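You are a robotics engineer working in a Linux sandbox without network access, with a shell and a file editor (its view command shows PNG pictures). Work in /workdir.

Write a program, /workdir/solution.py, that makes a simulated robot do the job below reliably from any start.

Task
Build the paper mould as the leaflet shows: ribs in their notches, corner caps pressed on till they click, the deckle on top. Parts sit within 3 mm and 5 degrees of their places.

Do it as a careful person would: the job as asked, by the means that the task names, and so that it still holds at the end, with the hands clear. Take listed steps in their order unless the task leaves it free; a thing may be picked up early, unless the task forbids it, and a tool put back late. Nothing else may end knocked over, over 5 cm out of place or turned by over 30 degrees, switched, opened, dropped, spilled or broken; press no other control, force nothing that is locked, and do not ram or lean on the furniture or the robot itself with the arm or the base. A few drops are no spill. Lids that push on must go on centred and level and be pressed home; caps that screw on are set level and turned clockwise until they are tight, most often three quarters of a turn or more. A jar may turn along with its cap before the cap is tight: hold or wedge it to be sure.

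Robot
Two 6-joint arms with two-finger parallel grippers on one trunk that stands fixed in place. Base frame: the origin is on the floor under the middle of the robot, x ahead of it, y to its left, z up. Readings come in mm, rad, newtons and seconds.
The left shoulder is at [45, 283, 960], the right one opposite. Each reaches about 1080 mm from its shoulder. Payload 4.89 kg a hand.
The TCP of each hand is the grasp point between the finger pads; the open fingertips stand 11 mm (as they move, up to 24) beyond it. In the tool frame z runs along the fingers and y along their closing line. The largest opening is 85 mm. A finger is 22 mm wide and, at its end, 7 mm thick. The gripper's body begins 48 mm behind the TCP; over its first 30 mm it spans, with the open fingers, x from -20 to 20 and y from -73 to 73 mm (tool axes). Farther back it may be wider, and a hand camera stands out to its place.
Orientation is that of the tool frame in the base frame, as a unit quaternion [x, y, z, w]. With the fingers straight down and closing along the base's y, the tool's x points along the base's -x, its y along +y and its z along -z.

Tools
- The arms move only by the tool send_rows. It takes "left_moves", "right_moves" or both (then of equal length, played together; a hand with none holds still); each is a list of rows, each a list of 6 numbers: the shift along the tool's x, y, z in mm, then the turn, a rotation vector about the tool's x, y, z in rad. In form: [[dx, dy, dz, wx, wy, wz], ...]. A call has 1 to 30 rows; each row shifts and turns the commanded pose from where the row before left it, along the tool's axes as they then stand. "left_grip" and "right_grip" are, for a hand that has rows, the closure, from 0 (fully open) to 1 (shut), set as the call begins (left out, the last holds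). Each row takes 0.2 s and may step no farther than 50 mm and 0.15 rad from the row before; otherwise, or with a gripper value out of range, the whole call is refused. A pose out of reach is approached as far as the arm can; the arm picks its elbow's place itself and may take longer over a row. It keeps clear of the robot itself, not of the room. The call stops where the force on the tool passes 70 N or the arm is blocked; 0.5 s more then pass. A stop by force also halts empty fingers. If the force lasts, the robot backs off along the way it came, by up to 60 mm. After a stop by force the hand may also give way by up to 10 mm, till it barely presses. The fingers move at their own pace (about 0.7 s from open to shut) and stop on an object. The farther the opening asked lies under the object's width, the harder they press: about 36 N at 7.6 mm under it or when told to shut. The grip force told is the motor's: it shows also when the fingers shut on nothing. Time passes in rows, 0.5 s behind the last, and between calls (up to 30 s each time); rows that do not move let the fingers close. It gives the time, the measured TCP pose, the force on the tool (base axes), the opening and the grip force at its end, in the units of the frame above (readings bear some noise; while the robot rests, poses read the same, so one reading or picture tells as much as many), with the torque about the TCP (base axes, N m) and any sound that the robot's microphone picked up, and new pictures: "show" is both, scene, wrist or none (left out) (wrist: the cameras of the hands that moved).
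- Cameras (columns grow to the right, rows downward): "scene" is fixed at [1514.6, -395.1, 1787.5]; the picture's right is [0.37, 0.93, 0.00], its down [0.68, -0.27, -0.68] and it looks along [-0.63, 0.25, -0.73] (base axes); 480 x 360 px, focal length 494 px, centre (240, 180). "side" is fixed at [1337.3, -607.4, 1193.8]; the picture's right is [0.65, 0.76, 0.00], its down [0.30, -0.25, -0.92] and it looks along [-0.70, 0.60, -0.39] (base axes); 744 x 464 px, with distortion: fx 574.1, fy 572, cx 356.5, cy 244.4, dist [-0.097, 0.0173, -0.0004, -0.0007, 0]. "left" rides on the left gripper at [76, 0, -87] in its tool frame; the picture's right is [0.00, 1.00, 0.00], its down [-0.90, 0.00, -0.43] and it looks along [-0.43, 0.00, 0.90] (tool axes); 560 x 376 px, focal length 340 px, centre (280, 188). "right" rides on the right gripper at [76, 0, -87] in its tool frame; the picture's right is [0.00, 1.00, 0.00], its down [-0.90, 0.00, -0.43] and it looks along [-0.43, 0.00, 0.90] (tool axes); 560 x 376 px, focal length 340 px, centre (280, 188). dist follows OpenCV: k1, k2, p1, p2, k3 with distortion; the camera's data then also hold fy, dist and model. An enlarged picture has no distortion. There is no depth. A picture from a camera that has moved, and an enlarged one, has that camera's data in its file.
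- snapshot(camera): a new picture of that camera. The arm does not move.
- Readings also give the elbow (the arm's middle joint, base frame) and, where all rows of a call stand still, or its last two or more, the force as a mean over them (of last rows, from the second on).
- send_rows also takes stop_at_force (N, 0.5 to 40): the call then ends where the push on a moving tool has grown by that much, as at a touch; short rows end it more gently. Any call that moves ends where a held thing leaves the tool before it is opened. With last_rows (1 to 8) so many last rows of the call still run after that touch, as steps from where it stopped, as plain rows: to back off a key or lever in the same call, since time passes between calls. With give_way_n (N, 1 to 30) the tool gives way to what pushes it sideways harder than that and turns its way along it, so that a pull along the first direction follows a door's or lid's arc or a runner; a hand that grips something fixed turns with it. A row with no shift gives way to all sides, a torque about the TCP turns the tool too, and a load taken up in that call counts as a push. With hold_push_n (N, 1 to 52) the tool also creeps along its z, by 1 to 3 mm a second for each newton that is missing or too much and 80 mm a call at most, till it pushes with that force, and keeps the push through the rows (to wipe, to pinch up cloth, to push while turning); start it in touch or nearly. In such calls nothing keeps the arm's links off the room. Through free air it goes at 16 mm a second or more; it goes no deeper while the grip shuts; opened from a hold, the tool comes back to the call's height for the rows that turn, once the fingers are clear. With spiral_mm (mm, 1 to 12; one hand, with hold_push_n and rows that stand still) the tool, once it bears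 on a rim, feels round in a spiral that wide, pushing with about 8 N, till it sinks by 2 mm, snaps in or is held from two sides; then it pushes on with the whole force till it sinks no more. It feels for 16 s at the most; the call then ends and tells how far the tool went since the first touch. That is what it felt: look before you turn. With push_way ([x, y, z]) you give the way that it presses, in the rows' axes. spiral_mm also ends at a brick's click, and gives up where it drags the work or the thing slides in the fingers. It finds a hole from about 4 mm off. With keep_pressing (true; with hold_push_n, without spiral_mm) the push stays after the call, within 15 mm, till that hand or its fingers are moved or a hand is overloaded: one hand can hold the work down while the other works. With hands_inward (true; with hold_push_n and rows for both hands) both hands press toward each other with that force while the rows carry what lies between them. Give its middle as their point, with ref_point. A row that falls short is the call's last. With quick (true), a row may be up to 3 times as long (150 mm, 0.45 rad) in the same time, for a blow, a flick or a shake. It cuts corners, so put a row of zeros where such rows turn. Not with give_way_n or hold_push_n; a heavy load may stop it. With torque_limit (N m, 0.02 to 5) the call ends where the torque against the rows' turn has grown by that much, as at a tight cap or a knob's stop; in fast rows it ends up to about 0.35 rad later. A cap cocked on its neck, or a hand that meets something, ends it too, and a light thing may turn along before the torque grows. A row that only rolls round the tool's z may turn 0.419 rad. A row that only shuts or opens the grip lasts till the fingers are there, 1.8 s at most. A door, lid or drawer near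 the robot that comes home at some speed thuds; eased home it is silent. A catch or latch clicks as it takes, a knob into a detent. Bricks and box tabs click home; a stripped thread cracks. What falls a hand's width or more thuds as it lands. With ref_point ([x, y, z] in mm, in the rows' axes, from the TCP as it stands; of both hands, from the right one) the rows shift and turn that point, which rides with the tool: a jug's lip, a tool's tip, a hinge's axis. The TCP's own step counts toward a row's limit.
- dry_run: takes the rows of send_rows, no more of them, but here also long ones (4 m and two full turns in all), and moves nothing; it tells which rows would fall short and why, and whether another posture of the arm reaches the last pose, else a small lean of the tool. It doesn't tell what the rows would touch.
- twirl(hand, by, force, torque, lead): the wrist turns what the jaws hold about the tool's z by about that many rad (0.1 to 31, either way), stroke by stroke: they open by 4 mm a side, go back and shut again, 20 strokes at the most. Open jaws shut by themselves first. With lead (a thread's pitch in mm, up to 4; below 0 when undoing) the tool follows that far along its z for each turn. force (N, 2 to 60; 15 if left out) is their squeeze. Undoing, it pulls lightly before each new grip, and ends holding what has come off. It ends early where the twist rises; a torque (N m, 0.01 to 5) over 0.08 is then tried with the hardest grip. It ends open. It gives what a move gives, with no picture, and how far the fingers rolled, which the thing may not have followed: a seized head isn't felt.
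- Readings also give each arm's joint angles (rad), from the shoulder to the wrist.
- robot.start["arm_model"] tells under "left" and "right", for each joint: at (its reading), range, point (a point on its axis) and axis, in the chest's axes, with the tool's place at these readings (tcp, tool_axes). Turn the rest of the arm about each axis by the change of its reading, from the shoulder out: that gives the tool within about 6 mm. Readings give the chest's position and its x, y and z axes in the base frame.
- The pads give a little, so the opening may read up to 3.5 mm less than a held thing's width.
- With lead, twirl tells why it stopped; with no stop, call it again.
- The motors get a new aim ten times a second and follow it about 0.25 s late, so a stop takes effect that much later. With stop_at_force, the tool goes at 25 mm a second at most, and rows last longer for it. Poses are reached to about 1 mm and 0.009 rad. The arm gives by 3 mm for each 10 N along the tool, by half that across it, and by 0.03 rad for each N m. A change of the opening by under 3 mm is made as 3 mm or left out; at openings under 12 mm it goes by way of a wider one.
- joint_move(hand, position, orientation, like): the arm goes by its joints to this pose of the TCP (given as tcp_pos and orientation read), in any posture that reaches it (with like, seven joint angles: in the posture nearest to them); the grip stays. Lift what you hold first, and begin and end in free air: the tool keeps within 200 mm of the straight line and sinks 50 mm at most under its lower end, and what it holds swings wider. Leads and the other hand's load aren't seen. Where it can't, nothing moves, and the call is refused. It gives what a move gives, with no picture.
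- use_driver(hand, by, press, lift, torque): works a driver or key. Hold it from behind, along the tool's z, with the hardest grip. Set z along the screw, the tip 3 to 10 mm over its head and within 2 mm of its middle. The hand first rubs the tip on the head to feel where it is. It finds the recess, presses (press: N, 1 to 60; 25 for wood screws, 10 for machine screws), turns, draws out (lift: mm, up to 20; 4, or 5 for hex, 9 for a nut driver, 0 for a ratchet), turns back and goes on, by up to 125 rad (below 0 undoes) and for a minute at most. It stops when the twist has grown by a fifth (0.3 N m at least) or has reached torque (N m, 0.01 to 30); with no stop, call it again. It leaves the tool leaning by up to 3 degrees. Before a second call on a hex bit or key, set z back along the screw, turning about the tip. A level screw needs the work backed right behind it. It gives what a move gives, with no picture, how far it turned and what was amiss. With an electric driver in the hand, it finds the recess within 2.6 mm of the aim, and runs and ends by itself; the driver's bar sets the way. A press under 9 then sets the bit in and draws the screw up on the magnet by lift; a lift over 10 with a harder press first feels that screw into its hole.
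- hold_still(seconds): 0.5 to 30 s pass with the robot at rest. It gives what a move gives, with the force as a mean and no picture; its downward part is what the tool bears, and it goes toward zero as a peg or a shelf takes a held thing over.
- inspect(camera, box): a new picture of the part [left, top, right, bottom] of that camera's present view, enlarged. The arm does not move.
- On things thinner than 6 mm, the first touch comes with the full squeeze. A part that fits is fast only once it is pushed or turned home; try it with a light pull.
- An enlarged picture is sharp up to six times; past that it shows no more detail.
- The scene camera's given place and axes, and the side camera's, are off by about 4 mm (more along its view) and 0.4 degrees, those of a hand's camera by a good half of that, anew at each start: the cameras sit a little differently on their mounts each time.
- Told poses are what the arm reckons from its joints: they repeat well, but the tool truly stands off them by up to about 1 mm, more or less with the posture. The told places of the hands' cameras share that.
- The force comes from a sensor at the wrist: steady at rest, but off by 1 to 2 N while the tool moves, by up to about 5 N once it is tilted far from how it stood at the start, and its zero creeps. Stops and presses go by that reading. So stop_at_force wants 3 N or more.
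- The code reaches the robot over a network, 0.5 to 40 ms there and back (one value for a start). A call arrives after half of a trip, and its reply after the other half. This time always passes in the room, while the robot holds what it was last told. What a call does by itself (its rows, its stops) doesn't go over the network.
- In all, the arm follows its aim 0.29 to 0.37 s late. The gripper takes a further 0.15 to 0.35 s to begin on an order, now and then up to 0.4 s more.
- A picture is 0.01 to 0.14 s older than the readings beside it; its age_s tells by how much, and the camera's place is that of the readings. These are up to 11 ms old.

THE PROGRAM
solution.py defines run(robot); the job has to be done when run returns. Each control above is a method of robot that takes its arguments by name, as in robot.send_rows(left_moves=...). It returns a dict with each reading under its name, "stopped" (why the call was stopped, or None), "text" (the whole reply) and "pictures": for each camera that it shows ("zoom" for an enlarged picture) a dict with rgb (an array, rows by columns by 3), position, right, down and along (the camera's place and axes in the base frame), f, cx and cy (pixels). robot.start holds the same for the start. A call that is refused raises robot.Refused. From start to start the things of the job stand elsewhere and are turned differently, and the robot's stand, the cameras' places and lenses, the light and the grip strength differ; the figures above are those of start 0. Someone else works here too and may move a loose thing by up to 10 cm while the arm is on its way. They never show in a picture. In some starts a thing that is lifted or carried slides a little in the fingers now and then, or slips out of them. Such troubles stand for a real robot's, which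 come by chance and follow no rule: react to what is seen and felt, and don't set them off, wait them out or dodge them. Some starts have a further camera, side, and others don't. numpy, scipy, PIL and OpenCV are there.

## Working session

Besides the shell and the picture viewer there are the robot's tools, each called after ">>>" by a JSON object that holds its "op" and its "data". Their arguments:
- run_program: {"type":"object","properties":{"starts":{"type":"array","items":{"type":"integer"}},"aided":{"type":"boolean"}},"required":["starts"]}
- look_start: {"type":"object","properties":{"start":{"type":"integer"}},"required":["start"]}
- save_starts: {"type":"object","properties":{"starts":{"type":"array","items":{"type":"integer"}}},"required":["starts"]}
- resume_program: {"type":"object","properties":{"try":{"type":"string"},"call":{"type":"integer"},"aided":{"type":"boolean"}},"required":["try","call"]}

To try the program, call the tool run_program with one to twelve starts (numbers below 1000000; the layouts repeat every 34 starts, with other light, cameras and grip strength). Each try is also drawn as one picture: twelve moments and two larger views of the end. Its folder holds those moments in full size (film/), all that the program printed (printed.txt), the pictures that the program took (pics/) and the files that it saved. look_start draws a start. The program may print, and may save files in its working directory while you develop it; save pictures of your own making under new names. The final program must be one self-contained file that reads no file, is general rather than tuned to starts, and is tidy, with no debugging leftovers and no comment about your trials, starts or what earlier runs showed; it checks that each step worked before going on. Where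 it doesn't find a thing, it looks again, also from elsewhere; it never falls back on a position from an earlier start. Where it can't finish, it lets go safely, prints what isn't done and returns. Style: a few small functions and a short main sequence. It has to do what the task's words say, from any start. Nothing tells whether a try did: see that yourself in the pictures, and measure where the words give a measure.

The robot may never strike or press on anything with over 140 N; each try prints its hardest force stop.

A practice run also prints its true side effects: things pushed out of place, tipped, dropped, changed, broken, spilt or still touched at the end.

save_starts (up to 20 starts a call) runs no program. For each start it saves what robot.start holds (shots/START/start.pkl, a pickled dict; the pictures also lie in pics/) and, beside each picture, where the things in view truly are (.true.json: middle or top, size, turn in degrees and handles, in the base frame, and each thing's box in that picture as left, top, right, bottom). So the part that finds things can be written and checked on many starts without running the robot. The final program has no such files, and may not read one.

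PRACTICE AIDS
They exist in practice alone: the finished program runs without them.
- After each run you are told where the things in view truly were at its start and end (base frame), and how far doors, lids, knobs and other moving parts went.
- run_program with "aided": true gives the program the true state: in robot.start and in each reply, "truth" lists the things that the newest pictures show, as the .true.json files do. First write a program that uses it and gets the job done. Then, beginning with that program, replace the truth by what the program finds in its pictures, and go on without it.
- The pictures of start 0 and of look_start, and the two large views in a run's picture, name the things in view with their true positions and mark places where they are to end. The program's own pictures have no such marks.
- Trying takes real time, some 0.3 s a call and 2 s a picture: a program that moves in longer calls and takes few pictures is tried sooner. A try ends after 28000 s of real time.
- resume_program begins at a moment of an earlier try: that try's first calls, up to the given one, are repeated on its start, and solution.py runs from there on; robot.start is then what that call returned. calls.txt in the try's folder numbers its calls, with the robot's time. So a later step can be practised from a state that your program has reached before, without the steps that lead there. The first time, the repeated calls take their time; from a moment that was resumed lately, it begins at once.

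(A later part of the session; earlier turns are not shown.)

```bash
cd /workdir; cat src/f_main.py
```

```text
# ---------------------------------------------------------------- the screen, carried between both hands

SCREEN_GAP, SCREEN_TIPS, SCREEN_SQUEEZE = 62.0, 4.0, 14.0
SCREEN_SPREAD = [2, 2, 1, 0.01, 0.01, 0.02]
SCREEN_PLAY, SCREEN_ROOM = 3.5, 31.0


def screen_holds():
    """Pairs of tool poses in the screen's frame, with the fingers' narrow sides at two opposite edges."""
    for lean, (turn, half) in itertools.product((0, -0.15, 0.15), ((np.pi / 2, 80), (0, 105), (np.pi, 105))):
        height = fingertip_reach(SCREEN_GAP) - SCREEN_TIPS - 28 * abs(lean)
        yield np.array([turned(z=turn) @ turned(x=lean) @ turned(z=side) @ shifted(half + 11, 0, height)
                        @ turned(z=np.pi) @ FINGERS_DOWN for side in (0, np.pi)])


def screen_way(start, seat):
    """The stops of the screen from where it lies to above its seat."""
    above = raised(seat, LEAD["screen"] + 8)
    lifted = raised(start, above[2, 3] - start[2, 3])
    return [lifted, lying((lifted[0, 3] + above[0, 3]) / 2, *above[1:3, 3], yaw_of(above)), above]


def edge_room(tools, things):
    """How far the fingers stay from the things as they come down beside the screen's edges."""
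    return finger_room(tools @ shifted(x=SCREEN_PLAY), SCREEN_GAP - 2 * FINGER_PLAY, things).min()


def clear_edges(bench, screen, tools):
    for part in list(bench.loose):
        if part is not screen and edge_room(tools, [part]) < 4 and not set_aside(bench, part):
            raise Trouble(f"a {part.kind} is in the way of the screen")
    bench.at_hand = screen


def push_screen_back(bench):
    """Slides the screen back on its rest where it leaves too little room beside the frame."""
    screen = bench.loose_screen
    if not screen or bench.site.plan_distance(screen.outline).min() > SCREEN_ROOM - 3:
        return
    edges = [tool for hold in itertools.islice(screen_holds(), 2) for tool in hold]
    edge = min(edges, key=lambda tool: np.linalg.norm((screen.pose @ tool)[:3, 3] - bench.mat.place))
    push = way_clear(screen, bench.site, -(screen.pose @ edge)[:3, 0], SCREEN_ROOM)
    ways = [(arm, edge @ shifted(x=SCREEN_PLAY) @ turned(z=flip)) for flip in (0, np.pi) for arm in bench.arms[::-1]]
    ways = [(arm, tool) for arm, tool in ways
            if arm.can_take([shifted(*s) @ screen.pose @ tool for s in (0 * UP, LOOK_HEIGHT * UP, push)]).all()]
    if not ways:
        raise Trouble("neither arm can push the screen back")
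    arm, tool = ways[0]
    DEBUG("push", screen, push, arm.side, tool)
    clear_edges(bench, screen, screen.pose @ edge[None])
    arm.travel(raised(screen.pose @ tool, LOOK_HEIGHT))
    arm.set_gap(SCREEN_GAP)
    refit(bench, screen, arm.view())
    arm.slide(raised(levelled(screen.pose) @ tool, 25))
    stopped = arm.rise(-25, 4.0, stop_at_force=7) or arm.slide(shifted(*push + SCREEN_PLAY * unit(push)) @ arm.aim, 3.0)
    arm.slide(shifted(*-2 * unit(push)) @ arm.aim)
    arm.rise(LOOK_HEIGHT)
    arm.set_gap(85)
    if stopped:
        raise Trouble("the fingers met something beside the screen")
    screen.pose = shifted(*push) @ screen.pose
    refit(bench, screen, arm.view())


def screen_hold_cost(bench, screen, seat, hold):
    stops = [raised(screen.pose, LOOK_HEIGHT), screen.pose] + screen_way(screen.pose, seat) + [raised(seat, 5)]
    way = np.array([pose for a, b in zip(stops, stops[1:]) for pose in glide(a, b, 30)])
    paths = [way @ tool @ shifted(x=SCREEN_PLAY) for tool in hold]
    left, right = (arm.posture(path)[2] for arm, path in zip(bench.arms, paths))
    apart = distance_between(left, right)
    room = edge_room(screen.pose @ hold, bench.built.values())
    if room < 1 or apart.min() < 20 or not all(arm.can_take(path).all() for arm, path in zip(bench.arms, paths)):
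        return np.inf
    leaflet = min((bench.leaflet_gap(balls[..., :3]) - balls[..., 3]).min() for balls in (left, right))
    return max(0, 25 - leaflet) / 10 + 50 * (1 + hold[0, 2, 2]) + abs(hold[0, 0, 3]) / 200


def move_both(bench, goals, pace, **options):
    count = max(len(glide(arm.aim, goal, pace)) for arm, goal in zip(bench.arms, goals))
    return bench.send({arm: glide(arm.aim, goal, pace, count=count) for arm, goal in zip(bench.arms, goals)}, **options)


def carry_screen(bench, screen, poses):
    """Carries the screen through these poses, the hands pressing on its edges."""
    for i in range(0, len(poses), 30):
        changes = np.array(poses[i:i + 30]) @ np.linalg.inv(screen.pose)
        bench.send({arm: list(changes @ arm.aim) for arm in bench.arms}, hold_push_n=SCREEN_SQUEEZE, hands_inward=True)
        screen.pose = changes[-1] @ screen.pose
        left, right = bench.arms
        width = np.linalg.norm(left.pose[:3, 3] - right.pose[:3, 3]) - 22
        DEBUG("carry", width, left.force, right.force)
        if np.abs(2 * screen.shape.half - width).min() > 3.5:
            raise Trouble("the hands have no hold on the screen")


def sight_screen(bench, screen, seat):
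    """Each camera measures the two holes and pins on its side; gives the move that brings them in line."""
    holes, pins = [], []
    for arm in bench.arms:
        near = sorted(([x, y, 0] for x, y in CORNERS), key=lambda p: np.linalg.norm(apply(screen.pose, p) - arm.pose[:3, 3]))[:2]
        views = [arm.view()] + [arm.view(point, 3.0) for point in apply(screen.pose, near)]
        search([screen], views[:1], [], 3.0)
        fitting = fit([screen], views, bench.parts, SCREEN_SPREAD)
        DEBUG("screen", screen, fitting, views)
        if fitting < 0.4:
            raise Trouble("the screen has slipped")
        measure_frame(bench, views)
        holes.extend(apply(screen.pose, near))
        pins.extend(apply(seat(), near))
    DEBUG("holes", (np.array(pins) - holes)[:, :2].ravel())
    change = level_change(holes, pins)
    return change, np.linalg.norm(apply(change, holes) - holes, axis=1).max()


def level_change(points, goals):
    """The level shift and turn that best take the points to their goals."""
    a, b = (np.array(p)[:, 0] + 1j * np.array(p)[:, 1] for p in (points, goals))
    turn = np.angle(np.vdot(a - a.mean(), b - b.mean()))
    shift = b.mean() - a.mean() * np.exp(1j * turn)
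    return lying(shift.real, shift.imag, 0, turn)


def thread_screen(bench, screen, seat):
    """Lines the held screen up over the pins and lowers it on to them, as far as the fingertips allow."""
    def sink(depth):
        carry_screen(bench, screen, glide(screen.pose, raised(screen.pose, -depth), 1.0, count=3))
        return sum(arm.force[2] for arm in bench.arms)

    for attempt in range(12):
        change, error = sight_screen(bench, screen, seat)
        height = screen.place[2] - seat()[2, 3]
        over = raised(change @ screen.pose, LEAD["screen"] - height)
        if attempt and error < 0.5 + 0.1 * attempt:
            free = sum(arm.force[2] for arm in bench.arms)
            borne = sink(height - 8.5) - free
            DEBUG("threaded", height, borne)
            if borne < 8:
                tips = min(arm.pose[2, 3] for arm in bench.arms) - fingertip_reach(SCREEN_GAP)
                sink(max(tips - seat()[2, 3] - 1.5, 1.5))
                return
        carry_screen(bench, screen, glide(screen.pose, over, 2.0, count=4))
    raise Trouble("the screen does not go on to the pins")


def lay_screen(bench, screen, seat):
    screen.pose = levelled(screen.pose @ turned(z=np.pi * (np.cos(yaw_of(screen.pose) - yaw_of(seat())) < 0)))
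    hold = min(screen_holds(), key=partial(screen_hold_cost, bench, screen, seat()))
    if np.isinf(screen_hold_cost(bench, screen, seat(), hold)):
        raise Trouble("no hold takes the screen to its place")
    DEBUG("screen hold", list(hold))
    beside = hold @ shifted(x=SCREEN_PLAY)
    clear_edges(bench, screen, np.vstack([screen.pose @ hold, raised(seat(), 5) @ hold]))
    for arm, tool in zip(bench.arms, beside):
        arm.travel(raised(screen.pose @ tool, LOOK_HEIGHT), together=arm is bench.arms[1])
        arm.set_gap(SCREEN_GAP)
    for arm in bench.arms:
        refit(bench, screen, arm.view())
    origin = screen.pose = levelled(screen.pose)
    move_both(bench, raised(origin @ beside, 25), 20.0)
    if move_both(bench, origin @ beside, 4.0, stop_at_force=7):
        raise Trouble("the fingers met something on the way to the screen")
    try:
        carry_screen(bench, screen, [origin] * 8)
        for stop in screen_way(origin, seat()):
            carry_screen(bench, screen, glide(screen.pose, stop, 4.0))
        thread_screen(bench, screen, seat)
    finally:
        move_both(bench, [arm.aim @ shifted(x=9) for arm in bench.arms], 2.0)
        move_both(bench, [raised(arm.aim, LOOK_HEIGHT) for arm in bench.arms], 20.0)
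        for arm in bench.arms:
            arm.set_gap(85)
            arm.catch_up()
    screen.pose = seat()


# ---------------------------------------------------------------- the leaflet's steps

def leaflet_steps(bench):
    """Kind and seat of each part in turn, by name; a seat follows the side rails as last measured."""
    def on_rails(x, height=0.0):
        first, second = bench.built["labelled side rail"], bench.built["plain side rail"]
        return np.array([apply(first.pose, [x, 0, height]), apply(second.pose, [-x, 0, height])])

    def across(x, height):
        a, b = on_rails(x, height)
        return lying(*(a + b) / 2, np.arctan2(b[1] - a[1], b[0] - a[0]))

    def on_pins(height):
        pins = np.vstack([on_rails(x, height) for x in (-PIN_X, PIN_X)])
        return raised(level_change(CORNERS, pins), pins[:, 2].mean())

    top = FRAME_HEIGHT + SCREEN_THICKNESS
    steps = [("labelled side rail", "side rail", lambda: bench.mat.pose @ shifted(0, -PIN_Y, MAT_THICKNESS)),
             ("plain side rail", "side rail",
              lambda: levelled(bench.built["labelled side rail"].pose) @ shifted(y=2 * PIN_Y) @ turned(z=np.pi))]
    steps += [(f"end rail {i + 1}", "end rail", partial(across, x, 0)) for i, x in enumerate((-PIN_X, PIN_X))]
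    steps += [(f"rib {i + 1}", "rib", partial(across, x, NOTCH_FLOOR)) for i, x in enumerate(NOTCHES)]
    steps += [("screen", "screen", partial(on_pins, FRAME_HEIGHT))]
    steps += [(f"cap {i + 1}", "cap", lambda x=x, y=y: shifted(*on_rails(x, top)[int(y > 0)])) for i, (x, y) in enumerate(CORNERS)]
    steps += [("deckle", "deckle", partial(on_pins, top))]
    return {name: (kind, seat) for name, kind, seat in steps}


def clear_site(bench, keep, seat):
    """Lays aside the loose parts, but for this one, that are in the way of its seat or of later ones."""
    place = Thing(keep.kind, seat)
    for _ in range(2):
        others = [part for part in bench.loose if part is not keep and part.kind != "screen"]
        for part in others:
            if place.plan_distance(part.outline).min() < 16:
                moved = set_aside(bench, part) or make_room_for(bench, part) and set_aside(bench, part)
                if not moved and bench.site.plan_distance(part.outline).min() < 2:
                    set_aside(bench, part, [place])
            elif part.kind != keep.kind and bench.site.plan_distance(part.outline).min() < 20:
                set_aside(bench, part)
    for part in others:
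        if place.plan_distance(part.outline).min() < 2:
            raise Trouble(f"a {part.kind} lies in the way and cannot be moved")


def choose_part(bench, name, kind, seat):
    """The loose part to fit next: one that can go straight to the seat, if need be after it is laid down anew."""
    if not any(part.kind == kind for part in bench.loose):
        bench.find_missing_parts()
    choice = sorted([part for part in bench.loose if part.kind == kind], key=lambda part: offset_from(part, seat))
    if not choice:
        raise Trouble(f"no loose {kind} is in sight")
    if name == "labelled side rail":
        choice = [bench.labelled_rail()]
    clear_site(bench, choice[0], seat)
    for part in choice:
        if kind == "screen" or offset_from(part, seat) < 2 or move_to_seat(bench, part, seat):
            return part
    for part in choice:
        if set_aside(bench, part):
            return part
    raise Trouble(f"no hold takes a {kind} to its place")


def do_step(bench, steps, name):
    kind, seat = steps[name]
    for part in bench.loose:
        if part.kind in LIES:
            stand_up(bench, part)
    if kind == "end rail":
        true_up(bench, bench.built["plain side rail"], steps["plain side rail"][1])
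    part = choose_part(bench, name, kind, seat())
    clear_site(bench, part, seat())
    if len(bench.built) < 2:
        push_screen_back(bench)
    bench.at_hand = part
    if offset_from(part, seat()) > 2:
        (lay_screen if kind == "screen" else fit_in)(bench, part, seat)
    if kind == "cap" and not bench.clicked():
        press_cap(bench, seat())
    if not is_seated(bench, part, seat):
        raise Trouble(f"the {kind} is not in its place")
    bench.loose.remove(part)
    bench.built[name], bench.at_hand, bench.setbacks = part, None, 0
    bench.heard.clear()


def free_hands(bench):
    for arm in bench.arms:
        if not arm.parked:
            put_back(arm)


def came_to_rest_in(bench, kind, seat):
    """Tells if a part that is not accounted for has ended up in this seat, and notes it if so."""
    part = Thing(kind, seat())
    bench.loose.append(part)
    try:
        if is_seated(bench, part, seat) and (
                kind in ("screen", "cap") or fit([part], bench.side_views(part), bench.parts, LEVEL_SPREAD) > 0.65):
            return True
    except Trouble:
        pass
    bench.loose.remove(part)
    return False


def take_stock(bench, kind, seat):
    """After a setback: frees the hands, then finds the frame and the part that was being handled."""
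    free_hands(bench)
    part, bench.at_hand = bench.at_hand, None
    doubted = [other for other in bench.loose if other is part or other.kind == kind and bench.setbacks > 1]
    bench.loose = [other for other in bench.loose if other not in doubted]
    near_seat = part and part.kind == kind and offset_from(part, seat()) < 15
    if not (near_seat and came_to_rest_in(bench, kind, seat)):
        find_frame(bench)
        if part and part.kind in LIES:
            bench.find_lost_part(part.kind, part.place)
    if bench.missing():
        bench.find_missing_parts(near=part and part.place)


def build(bench, steps):
    """Does the steps in their order, taking stock and trying again after each setback."""
    failed = None
    for _ in range(3 * len(steps)):
        try:
            if failed:
                take_stock(bench, *steps[failed])
            failed = next((name for name in steps if name not in bench.built), None)
            if failed is None:
                return
            DEBUG("STEP", failed)
            do_step(bench, steps, failed)
            failed = None
        except Trouble as trouble:
            DEBUG("TROUBLE", trouble)
            print(f"{failed}: {trouble}")
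            bench.setbacks += 1
            if bench.setbacks > 5:
                return


def run(robot):
    bench = Bench(robot)
    DEBUG("bench", bench)
    steps = leaflet_steps(bench)
    try:
        overview = bench.find_workplace()
        bench.find_missing_parts(overview + bench.calibrate_cameras(overview))
        bench.map_ground()
        build(bench, steps)
    except (Trouble, robot.Refused) as trouble:
        print("Stopped:", trouble)
    try:
        free_hands(bench)
        for arm in bench.arms:
            arm.park()
    except (Trouble, robot.Refused) as trouble:
        print("The arms are not parked:", trouble)
    undone = [name for name in steps if name not in bench.built]
    print("Not done: " + ", ".join(undone) if undone else "The mould is built.")
```

>>> {"op": "run_program", "data": {"starts": [2,7,13,22,35,38], "aided": true}}

```text
start 2: the program ran to its end; ended at 986 s after 693 calls; force stops 0; side effects: none; picture: runs/026_start2/film.png
truly, at the start (base frame, mm): labelled side rail middle [701.0, -79.0, 759.0], turned -158.0 degrees; plain side rail middle [721.0, -181.0, 757.0], turned 169.0 degrees; end rail middle [619.0, 38.0, 753.0], turned -124.0 degrees; end rail middle [397.0, -73.0, 751.0], turned -10.0 degrees; mould rib middle [889.0, -114.0, 747.0], turned 3.0 degrees; mould rib middle [848.0, -131.0, 747.0], turned 0.0 degrees; mould rib middle [1029.0, -114.0, 747.0], turned 1.0 degrees; mould rib middle [950.0, -124.0, 747.0], turned -6.0 degrees; wire screen middle [380.0, 123.0, 757.0], turned -8.0 degrees; deckle frame middle [928.0, 101.0, 746.0], turned -165.0 degrees; corner cap middle [565.0, -157.0, 748.0], turned 177.0 degrees; corner cap middle [298.0, -133.0, 748.0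], turned 88.0 degrees; corner cap middle [446.0, -192.0, 748.0], turned -87.0 degrees; corner cap middle [305.0, 2.0, 748.0], turned -43.0 degrees; mould leaflet middle [594.0, 338.0, 873.0], turned 1.0 degrees
truly, at the end (base frame, mm): labelled side rail middle [651.0, -50.0, 759.0], turned 0.0 degrees; plain side rail middle [651.0, 88.0, 759.0], turned 180.0 degrees; end rail middle [745.0, 19.0, 753.0], turned 180.0 degrees; end rail middle [556.0, 19.0, 753.0], turned 0.0 degrees; mould rib middle [634.0, 18.0, 757.0], turned 0.0 degrees; mould rib middle [600.0, 19.0, 757.0], turned 0.0 degrees; mould rib middle [702.0, 19.0, 757.0], turned 0.0 degrees; mould rib middle [668.0, 20.0, 757.0], turned 180.0 degrees; wire screen middle [651.0, 19.0, 765.0], turned 0.0 degrees; deckle frame middle [651.0, 19.0, 773.0], turned -180.0 degrees; corner cap middle [557.0, -50.0, 775.0], turned 177.0 degrees; corner cap middle [745.0, 88.0, 775.0], turned 88.0 degrees; corner cap middle [745.0, -50.0, 775.0], turned -88.0 degrees; corner cap middle [557.0, 88.0, 775.0], turned -43.0 degrees; mould leaflet middle [594.0, 338.0, 873.0], turned 1.0 degrees
end rail 2: injected drop: the held thing left the tool
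rib 3: injected drop: the held thing left the tool
rib 4: injected drop: the held thing left the tool
deckle: injected drop: the held thing left the tool
The mould is built.

start 7: the program ran to its end; ended at 1047 s after 743 calls; force stops 0; side effects: none; picture: runs/026_start7/film.png
truly, at the start (base frame, mm): labelled side rail middle [721.0, 69.0, 759.0], turned 90.0 degrees; plain side rail middle [695.0, -91.0, 757.0], turned -179.0 degrees; end rail middle [492.0, -69.0, 751.0], turned 19.0 degrees; end rail middle [378.0, -48.0, 751.0], turned -20.0 degrees; mould rib middle [692.0, -158.0, 747.0], turned -90.0 degrees; mould rib middle [959.0, -68.0, 747.0], turned -180.0 degrees; mould rib middle [922.0, -76.0, 747.0], turned -9.0 degrees; mould rib middle [815.0, -20.0, 747.0], turned -60.0 degrees; wire screen middle [398.0, 158.0, 757.0], turned -5.0 degrees; deckle frame middle [918.0, 137.0, 746.0], turned -166.0 degrees; corner cap middle [374.0, -166.0, 748.0], turned 94.0 degrees; corner cap middle [429.0, -166.0, 748.0], turned 172.0 degrees; corner cap middle [668.0, 109.0, 750.0], turned 175.0 degrees; corner cap middle [310.0, -147.0, 748.0], turned 96.0 degrees; mould leaflet middle [613.0, 394.0, 873.0], turned -2.0 degrees
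truly, at the end (base frame, mm): labelled side rail middle [651.0, 1.0, 759.0], turned 0.0 degrees; plain side rail middle [651.0, 139.0, 759.0], turned -180.0 degrees; end rail middle [557.0, 70.0, 753.0], turned 0.0 degrees; end rail middle [745.0, 69.0, 753.0], turned 0.0 degrees; mould rib middle [634.0, 71.0, 757.0], turned -180.0 degrees; mould rib middle [702.0, 69.0, 757.0], turned -180.0 degrees; mould rib middle [667.0, 69.0, 757.0], turned 0.0 degrees; mould rib middle [600.0, 70.0, 757.0], turned -180.0 degrees; wire screen middle [650.0, 69.0, 765.0], turned 0.0 degrees; deckle frame middle [650.0, 70.0, 773.0], turned -180.0 degrees; corner cap middle [745.0, 1.0, 775.0], turned 97.0 degrees; corner cap middle [557.0, 1.0, 775.0], turned 174.0 degrees; corner cap middle [557.0, 139.0, 775.0], turned 175.0 degrees; corner cap middle [745.0, 139.0, 775.0], turned 96.0 degrees; mould leaflet middle [613.0, 394.0, 873.0], turned -2.0 degrees
labelled side rail: injected drop: the held thing left the tool
rib 1: injected drop: the held thing left the tool
rib 1: injected drop: the held thing left the tool
cap 1: the cap is not in the fingers
deckle: injected drop: the held thing left the tool
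The mould is built.

start 13: the program ran to its end; ended at 896 s after 632 calls; force stops 0; side effects: none; picture: runs/026_start13/film.png
truly, at the start (base frame, mm): labelled side rail middle [622.0, -98.0, 759.0], turned 169.0 degrees; plain side rail middle [554.0, -198.0, 757.0], turned 179.0 degrees; end rail middle [502.0, 53.0, 753.0], turned 161.0 degrees; end rail middle [360.0, -140.0, 751.0], turned 78.0 degrees; mould rib middle [867.0, -172.0, 747.0], turned -177.0 degrees; mould rib middle [589.0, 85.0, 749.0], turned 155.0 degrees; mould rib middle [981.0, -138.0, 747.0], turned 45.0 degrees; mould rib middle [783.0, -174.0, 747.0], turned -15.0 degrees; wire screen middle [335.0, 16.0, 757.0], turned 1.0 degrees; deckle frame middle [845.0, 20.0, 746.0], turned 0.0 degrees; corner cap middle [488.0, -240.0, 748.0], turned 164.0 degrees; corner cap middle [488.0, -159.0, 748.0], turned 25.0 degrees; corner cap middle [325.0, -213.0, 748.0], turned -179.0 degrees; corner cap middle [277.0, -206.0, 748.0], turned -155.0 degrees; mould leaflet middle [631.0, 271.0, 873.0], turned -1.0 degrees
truly, at the end (base frame, mm): labelled side rail middle [601.0, -100.0, 759.0], turned 0.0 degrees; plain side rail middle [601.0, 38.0, 759.0], turned -180.0 degrees; end rail middle [506.0, -31.0, 753.0], turned 180.0 degrees; end rail middle [694.0, -31.0, 753.0], turned 0.0 degrees; mould rib middle [618.0, -31.0, 757.0], turned -180.0 degrees; mould rib middle [549.0, -31.0, 757.0], turned 0.0 degrees; mould rib middle [652.0, -30.0, 757.0], turned 0.0 degrees; mould rib middle [583.0, -32.0, 757.0], turned 0.0 degrees; wire screen middle [601.0, -31.0, 765.0], turned 0.0 degrees; deckle frame middle [600.0, -31.0, 773.0], turned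 0.0 degrees; corner cap middle [507.0, 38.0, 775.0], turned 164.0 degrees; corner cap middle [507.0, -100.0, 775.0], turned 24.0 degrees; corner cap middle [695.0, -100.0, 775.0], turned -179.0 degrees; corner cap middle [695.0, 38.0, 775.0], turned -155.0 degrees
rib 1: injected drop: the held thing left the tool
deckle: injected drop: the held thing left the tool
deckle: injected drop: the held thing left the tool
The mould is built.

start 22: the program ran to its end; ended at 1623 s after 1132 calls; force stops 0; side effects: none; picture: runs/026_start22/film.png
truly, at the start (base frame, mm): labelled side rail middle [650.0, 1.0, 759.0], turned 0.0 degrees; plain side rail middle [681.0, 137.0, 759.0], turned -38.0 degrees; end rail middle [484.0, -53.0, 751.0], turned 3.0 degrees; end rail middle [428.0, -66.0, 751.0], turned -9.0 degrees; mould rib middle [711.0, -117.0, 747.0], turned 32.0 degrees; mould rib middle [1026.0, -66.0, 747.0], turned 134.0 degrees; mould rib middle [852.0, -91.0, 747.0], turned -159.0 degrees; mould rib middle [927.0, -72.0, 747.0], turned 9.0 degrees; wire screen middle [438.0, 137.0, 757.0], turned -4.0 degrees; deckle frame middle [944.0, 132.0, 746.0], turned 154.0 degrees; corner cap middle [530.0, -100.0, 748.0], turned -63.0 degrees; mould leaflet middle [694.0, 372.0, 873.0], turned 2.0 degrees
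truly, at the end (base frame, mm): labelled side rail middle [652.0, 1.0, 759.0], turned 0.0 degrees; plain side rail middle [651.0, 139.0, 759.0], turned 180.0 degrees; end rail middle [557.0, 70.0, 753.0], turned 0.0 degrees; end rail middle [745.0, 70.0, 753.0], turned 0.0 degrees; mould rib middle [600.0, 70.0, 757.0], turned 0.0 degrees; mould rib middle [702.0, 70.0, 757.0], turned -180.0 degrees; mould rib middle [634.0, 70.0, 757.0], turned -179.0 degrees; mould rib middle [668.0, 69.0, 757.0], turned 1.0 degrees; wire screen middle [651.0, 70.0, 765.0], turned 0.0 degrees; deckle frame middle [944.0, 132.0, 746.0], turned 154.0 degrees; corner cap middle [746.0, 2.0, 775.0], turned 96.0 degrees
cap 3: injected drop: the held thing left the tool
cap 4: the cap is no longer where it was
cap 4: no loose cap is in sight
cap 4: no loose cap is in sight
cap 4: no loose cap is in sight
cap 4: no loose cap is in sight
cap 4: no loose cap is in sight
Not done: cap 4, deckle

start 35: the program ran to its end; ended at 788 s after 563 calls; force stops 0; side effects: none; picture: runs/026_start35/film.png
truly, at the start (base frame, mm): labelled side rail middle [611.0, -94.0, 758.0], turned -3.0 degrees; plain side rail middle [612.0, -145.0, 757.0], turned 179.0 degrees; end rail middle [449.0, -113.0, 751.0], turned -10.0 degrees; end rail middle [350.0, -101.0, 751.0], turned 173.0 degrees; mould rib middle [563.0, 44.0, 749.0], turned -7.0 degrees; mould rib middle [755.0, -114.0, 747.0], turned 0.0 degrees; mould rib middle [845.0, -93.0, 747.0], turned 1.0 degrees; mould rib middle [917.0, -133.0, 747.0], turned 157.0 degrees; wire screen middle [368.0, 120.0, 757.0], turned -4.0 degrees; deckle frame middle [861.0, 78.0, 746.0], turned 180.0 degrees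; corner cap middle [548.0, -198.0, 748.0], turned -4.0 degrees; corner cap middle [400.0, -184.0, 748.0], turned 108.0 degrees; mould leaflet middle [593.0, 346.0, 873.0], turned 2.0 degrees
truly, at the end (base frame, mm): labelled side rail middle [602.0, -51.0, 759.0], turned 0.0 degrees; plain side rail middle [602.0, 88.0, 759.0], turned 180.0 degrees; end rail middle [508.0, 19.0, 753.0], turned 0.0 degrees; end rail middle [696.0, 19.0, 753.0], turned 180.0 degrees; mould rib middle [551.0, 18.0, 757.0], turned 0.0 degrees; mould rib middle [585.0, 18.0, 757.0], turned 0.0 degrees; mould rib middle [619.0, 18.0, 757.0], turned 0.0 degrees; mould rib middle [653.0, 17.0, 757.0], turned -180.0 degrees; wire screen middle [601.0, 19.0, 765.0], turned 0.0 degrees; deckle frame middle [602.0, 18.0, 773.0], turned 180.0 degrees; corner cap middle [696.0, 88.0, 775.0], turned -50.0 degrees; corner cap middle [696.0, -51.0, 775.0], turned 104.0 degrees; corner cap middle [508.0, -50.0, 775.0], turned -4.0 degrees; corner cap middle [508.0, 88.0, 775.0], turned 109.0 degrees; mould leaflet middle [593.0, 346.0, 873.0], turned 2.0 degrees
deckle: injected drop: the held thing left the tool
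deckle: injected drop: the held thing left the tool
deckle: injected drop: the held thing left the tool
The mould is built.

start 38: the program ran to its end; ended at 981 s after 586 calls; force stops 0; side effects: none; picture: runs/026_start38/film.png
truly, at the start (base frame, mm): labelled side rail middle [689.0, 56.0, 759.0], turned -136.0 degrees; plain side rail middle [694.0, -254.0, 757.0], turned 1.0 degrees; end rail middle [704.0, -77.0, 753.0], turned -94.0 degrees; end rail middle [626.0, -163.0, 751.0], turned 89.0 degrees; mould rib middle [865.0, -192.0, 747.0], turned 12.0 degrees; mould rib middle [915.0, -192.0, 747.0], turned 5.0 degrees; mould rib middle [949.0, -186.0, 747.0], turned -1.0 degrees; mould rib middle [1053.0, -173.0, 747.0], turned -8.0 degrees; wire screen middle [420.0, 56.0, 757.0], turned 3.0 degrees; deckle frame middle [941.0, 47.0, 746.0], turned -1.0 degrees; corner cap middle [535.0, -89.0, 748.0], turned 52.0 degrees; corner cap middle [355.0, -229.0, 748.0], turned 109.0 degrees; corner cap middle [475.0, -169.0, 748.0], turned -23.0 degrees; corner cap middle [475.0, -137.0, 748.0], turned 53.0 degrees; mould leaflet middle [681.0, 273.0, 873.0], turned 0.0 degrees
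truly, at the end (base frame, mm): labelled side rail middle [700.0, -99.0, 759.0], turned 0.0 degrees; plain side rail middle [701.0, 40.0, 759.0], turned 180.0 degrees; end rail middle [627.0, -146.0, 751.0], turned 89.0 degrees; end rail middle [626.0, -169.0, 751.0], turned 89.0 degrees; mould rib middle [865.0, -192.0, 747.0], turned 12.0 degrees; mould rib middle [915.0, -192.0, 747.0], turned 5.0 degrees; mould rib middle [949.0, -186.0, 747.0], turned -1.0 degrees; mould rib middle [1053.0, -173.0, 747.0], turned -8.0 degrees; wire screen middle [420.0, 56.0, 757.0], turned 3.0 degrees; deckle frame middle [941.0, 47.0, 746.0], turned -1.0 degrees; corner cap middle [535.0, -89.0, 748.0], turned 52.0 degrees; corner cap middle [355.0, -229.0, 748.0], turned 109.0 degrees; corner cap middle [475.0, -169.0, 748.0], turned -23.0 degrees; corner cap middle [475.0, -137.0, 748.0], turned 53.0 degrees
labelled side rail: injected drop: the held thing left the tool
end rail 1: the fingers met something on the way to the end rail
end rail 1: the fingers met something on the way to the end rail
end rail 1: no hold takes a end rail to its place
end rail 1: the fingers met something on the way to the end rail
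end rail 1: no hold takes a end rail to its place
end rail 1: the fingers met something on the way to the end rail
Not done: end rail 1, end rail 2, rib 1, rib 2, rib 3, rib 4, screen, cap 1, cap 2, cap 3, cap 4, deckle
```

```bash
cd /workdir; for s in 2 7 13 22 35 38; do echo "== $s"; grep -E 'DROP|TROUBLE|lost|hand over|taken|tip up|CRASH|aside|make room' runs/026_start$s/log.txt | cut -c1-210; done
```

```text
== 2
#52 aside <end rail [619.3  38.6 740.9] -33.7> P[622.  164.1 738.5][  0.    0.  -11.2] right P[-0.  0. 31.][180.   0. 180.]
#147 DROP <end rail [622.  163.9 739.7] -10.9> P[644.4 145.9 792.9][40.6 -0.1  8.6]
#149 TROUBLE injected drop: the held thing left the tool
#170 lost 0.99 1 P[625.1 190.  739.1][ -0.4   0.1 161.5] (v160 v162 v164 v166 v168 v170)
#170 hand over <end rail~ [625.1 190.  739.1] 161.5> left P[-11.5   0.   33.3][180.  -28.6  -0. ] P[39.9 -0.  33. ][180.   14.3  -0. ] P[640.    0.  848.5][-45.    0.   22.9] P[414.  -27.9 738.5][  0.    0.  16
#185 taken 21.80 [-0.2 -2.3  2.7] [-0.4  2.1  0.7] [0.25 0.49 0.86|-2 -1 -4.4] v185
#259 aside <rib [ 950.2 -124.2  738.8] 84.2> P[798.  -59.9 738.5][ 0.   0.  84.2] right P[-11.5   0.   28.8][180.   28.6 180. ]
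#283 DROP <rib [799.4 -59.9 738.1] 84.1> P[785.8 -48.1 798.6][-49.6  -0.2  85.3]
#285 TROUBLE injected drop: the held thing left the tool
#305 lost 0.87 1 P[807.4 -47.7 739.6][ -1.9  -0.  -87.1] (v295 v297 v299 v301 v303 v305)
#305 hand over <rib~ [807.4 -47.7 739.6] -87.1> right P[ 0.  -0.  26.5][180.   0.  -0.] P[-51.    0.   26.5][180.   0. 180.] P[800.  -80.  848.5][-45.   0. 180.] P[ 734.  -123.9  738.5][  0.    0.  -19.6]
#320 taken 8.20 [ 1.4 -0.2  3.7] [-2.5  3.6 -1. ] [-0.07 -0.52 0.61|-1 2 -6.8] v320
#362 aside <rib [1029.8 -114.3  739. ] -88.5> P[798.  -59.9 738.5][  0.    0.  -88.5] right P[  5.9 -10.1  31.8][-153.5   12.9    6.3]
#373 DROP <rib [1029.5 -113.6  738.8] -88.5> P[866. -73. 788.][ 37.3   3.  -95.7]
#375 TROUBLE injected drop: the held thing left the tool
#399 lost 0.79 1 P[859.4 -72.1 739.4][  0.4  -0.1 -87.4] (v385 v387 v389 v391 v393 v395 v397 v399)
#399 hand over <rib~ [859.4 -72.1 739.4] -87.4> right P[ 0.  -0.  26.5][180.   0.  -0.] P[51.   0.  26.5][180.   0. 180.] P[800.  -80.  848.5][-45.   0. 180.] P[798.  -59.9 738.5][   0.     0.  -109.9]
#414 taken 8.20 [0.3 0.6 3.6] [-2.3  3.6 -0.7] [0.22 0.14 0.74|-0 -1 -1.7] v414
#642 DROP <deckle [927.5 101.2 740. ] 14.8> P[872.7  85.1 797.9][ 0.  -0.2 11.8]
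#644 TROUBLE injected drop: the held thing left the tool
#666 lost 0.87 0 P[870.5  84.4 740.7][-0.2  0.5 11.7] (v654 v656 v658 v660 v663 v666)
== 7
#91 aside <cap [668.6 109.2 740.1] 0.0> P[670.  197.8 739. ][0. 0. 0.] left P[-0.   0.  26.5][180.   0. 180.]
#115 DROP <side rail [720.9  69.  742.1] 89.8> P[711.8  49.1 792.9][-31.3  -0.2  67.3]
#117 TROUBLE injected drop: the held thing left the tool
#133 lost 0.89 0 P[711.4  49.  742.1][-0.   0.1 67.2] (v123 v125 v127 v129 v131 v133)
#240 DROP <rib [815.7 -20.5 739. ] 30.1> P[673.8  39.4 802.4][36.2 -0.1 67.4]
#242 TROUBLE injected drop: the held thing left the tool
#262 lost 0.87 1 P[660.1  44.3 755.8][-8.6 11.1 58.8] (v252 v254 v256 v258 v260 v262)
#262 hand over <rib~ [660.1  44.3 755.8] 58.8> left P[-0.   0.  26.5][180.   0. 180.] P[51.   0.  26.5][180.   0. 180.] P[640.  80. 849.][-45.    0.  -22.9] P[654.  -74.2 739. ][ 0.   0.  13.8]
#272 DROP <rib~ [660.1  44.6 755.5] 58.7> P[653.   65.5 815.7][13.6  6.8 25. ]
#274 TROUBLE injected drop: the held thing left the tool
#294 lost 0.80 1 P[655.4  58.9 740.8][-0.1  0.1 27. ] (v284 v286 v288 v290 v292 v294)
#319 hand over <rib~ [655.4  58.9 740.8] 27.0> right P[ 5.9  0.  28.5][180.  -14.3 180. ] P[-39.9   0.   28.5][180.  -14.3  -0. ] P[640.  80. 849.][-45.    0.  157.1] P[654.  -58.2 739. ][0.  0.  4.5]
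#334 taken 8.10 [-0.8 -0.4  3.7] [-2.6 -0.9 -1.2] [-0.29 0.40 0.26|2 -1 -0.3] v334
#399 aside <rib [922.4 -76.9 740. ] 80.7> P[798.  -58.2 739. ][ 0.   0.  80.7] right P[-5.9  0.  28.5][180.   14.3 180. ]
#438 aside <rib [959.6 -68.2 740.2] -89.9> P[798.  -58.2 739. ][  0.    0.  -89.9] right P[ 5.9 -2.9 30.2][-171.1   14.2    2.2]
#535 TROUBLE the cap is not in the fingers
#558 lost 0.85 0 P[ 476.1 -131.2  739.7][ 0.   0.  -0.2] (v546 v548 v550 v552 v554 v555 v557 v558)
#689 DROP <deckle [917.9 137.1 740.3] 13.6> P[891.1 130.7 794.8][ 0.   0.1 12.3]
#691 TROUBLE injected drop: the held thing left the tool
#713 lost 0.82 0 P[888.6 129.7 740.7][-0.2  0.4 12.3] (v701 v703 v705 v707 v710 v713)
== 13
#68 aside <end rail [500.9  53.8 740.3] 71.4> P[492.2 130.3 739.3][  0.    0.  161.4] right P[-0.  0. 31.][180.   0. 180.]
#82 aside <rib [588.   85.4 741.4] 64.9> P[652.2 114.3 739.3][ 0.   0.  19.9] right P[-17.    0.   26.5][180.   0. 180.]
#200 DROP <rib [652.9 114.7 739. ] 20.0> P[569.4 -14.8 807.9][-50.   -0.1  82.5]
#202 TROUBLE injected drop: the held thing left the tool
#222 lost 0.83 1 P[568.4 -14.3 755.8][  0.1 -11.1  77.1] (v212 v214 v216 v218 v220 v222)
#222 hand over <rib~ [568.4 -14.3 755.8] 77.1> left P[ 0.  -0.  26.5][180.   0.  -0.] P[51.   0.  26.5][180.   0. 180.] P[480.   80.  849.3][-45.    0.  -22.9] P[572.2 114.3 739.3][0.  0.  9.6]
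#239 taken 7.90 [-0.2  1.8  1. ] [-0.1 -0.2  1.4] [0.41 -0.04 0.78|-4 -3 4.3] v239
#326 aside <rib [ 981.9 -136.6  741.1] -45.0> P[ 892.2 -141.7  739.3][  0.   0. -45.] right P[-28.5   0.   28.8][180.   28.6 180. ]
#535 DROP <deckle [845.3  20.8 740.9] 0.1> P[681.7 -13.7 811.2][-0.2  0.3 -0.2]
#537 TROUBLE injected drop: the held thing left the tool
#558 lost 0.82 0 P[681.9  -2.9 762.2][-6.6  7.1  0.4] (v547 v549 v551 v553 v555 v558)
#558 aside <deckle [681.9  -2.9 762.2] 0.4> P[828.2   2.3 739.3][ 0.   0.  90.4] right P[-94.    0.   26.5][180.   0.  90.]
#568 DROP <deckle [682.4  -3.  762.2] 0.3> P[799.4  17.9 797.5][-2.2  2.5 62.6]
#570 TROUBLE injected drop: the held thing left the tool
#591 lost 0.94 0 P[798.5  15.5 754.7][ 6.3  3.3 62.4] (v581 v583 v585 v587 v589 v591)
#591 aside <deckle [798.5  15.5 754.7] 62.4> P[844.2 -29.7 739.3][ 0.   0.  84.9] left P[ 0.  69.  26.5][180.   0.  -0.]
== 22
#216 aside <rib [928.2 -72.2 740. ] -81.4> P[814.  -25.5 739.8][  0.    0.  -81.4] right P[ 0.  -2.6 28.2][-171.4    0.    -0. ]
#253 aside <rib [1027.   -65.9  739.7] 43.3> P[814.  -25.5 739.8][ 0.   0.  43.3] right P[-28.5   0.   28.8][180.   28.6 180. ]
#422 DROP <cap [328.1 -46.9 740.4] -0.0> P[473.4 -33.7 805.9][-22.9 -34.    7. ]
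#424 TROUBLE injected drop: the held thing left the tool
#453 lost 0.50 0 P[455.2 -56.2 739.9][  2.2   0.5 -12. ] (v435 v437 v439 v441 v443 v444 v446 v447 v449 v450 v452 v453)
#491 TROUBLE the cap is no longer where it was
#507 lost 0 None None (v501 v503 v505 v507)
#631 TROUBLE no loose cap is in sight
#755 TROUBLE no loose cap is in sight
#879 TROUBLE no loose cap is in sight
#1003 TROUBLE no loose cap is in sight
#1127 TROUBLE no loose cap is in sight
== 35
#52 aside <rib [563.3  45.1 740.8] 82.7> P[587.6 163.7 739.3][ 0.   0.  15.2] right P[-0.   0.  26.5][180.   0. 180.]
#443 DROP <deckle [860.2  77.  740.4] -0.1> P[745.5  50.3 805.6][-0.   0.1 -0.3]
#445 TROUBLE injected drop: the held thing left the tool
#465 lost 0.89 0 P[741.2  47.5 758.3][-3.4  7.7  0.5] (v455 v457 v459 v461 v463 v465)
#465 aside <deckle [741.2  47.5 758.3] 0.5> P[859.6  51.7 739.3][0.  0.  0.5] left P[-0.  69.  26.5][180.   0. 180.]
#475 DROP <deckle [740.6  47.5 758.5] 0.5> P[801.   50.8 797.9][-1.6  3.4  0.8]
#477 TROUBLE injected drop: the held thing left the tool
#498 lost 0.82 0 P[796.7  51.6 761.7][ 0.1 12.2  2.4] (v487 v489 v491 v493 v495 v498)
#498 aside <deckle [796.7  51.6 761.7] 2.4> P[859.6  51.7 739.3][0.  0.  2.4] left P[-94.   -0.   26.5][180.   0. -90.]
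#509 DROP <deckle [796.9  51.4 762. ] 2.4> P[838.4  51.3 797.5][-0.3  4.1  2.3]
#511 TROUBLE injected drop: the held thing left the tool
#532 lost 0.85 0 P[834.3  50.4 739.6][0.  0.2 2.2] (v521 v523 v525 v527 v529 v532)
== 38
#53 aside <end rail [702.9 -77.2 741.7] -4.0> P[ 479.5 -222.   739.2][ 0.  0. -4.] left P[-0.  0. 31.][180.   0. 180.]
#63 DROP <end rail [702.6 -77.3 742.8] -4.0> P[ 627.6 -134.2  790.7][-33.4  -0.   -3.7]
#65 TROUBLE injected drop: the held thing left the tool
#86 lost 0.43 2 P[ 622.  -157.2  759.4][-3.4  0.3 -0.5] (v72 v74 v76 v78 v80 v82 v84 v86)
#213 TROUBLE the fingers met something on the way to the end rail
#237 lost 0.75 0 P[ 624.8 -168.   739.7][ 1.7  0.1 -0.5] (v223 v225 v227 v229 v231 v233 v235 v237)
#308 TROUBLE the fingers met something on the way to the end rail
#328 lost 0.78 0 P[ 624.8 -168.2  739.7][ 1.1  0.1 -0.4] (v318 v320 v322 v324 v326 v328)
#351 TROUBLE no hold takes a end rail to its place
#422 TROUBLE the fingers met something on the way to the end rail
#443 lost 0.81 0 P[ 625.5 -168.5  739.3][ 1.3  0.1 -0.5] (v432 v434 v436 v438 v440 v443)
#451 TROUBLE no hold takes a end rail to its place
#581 TROUBLE the fingers met something on the way to the end rail
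```

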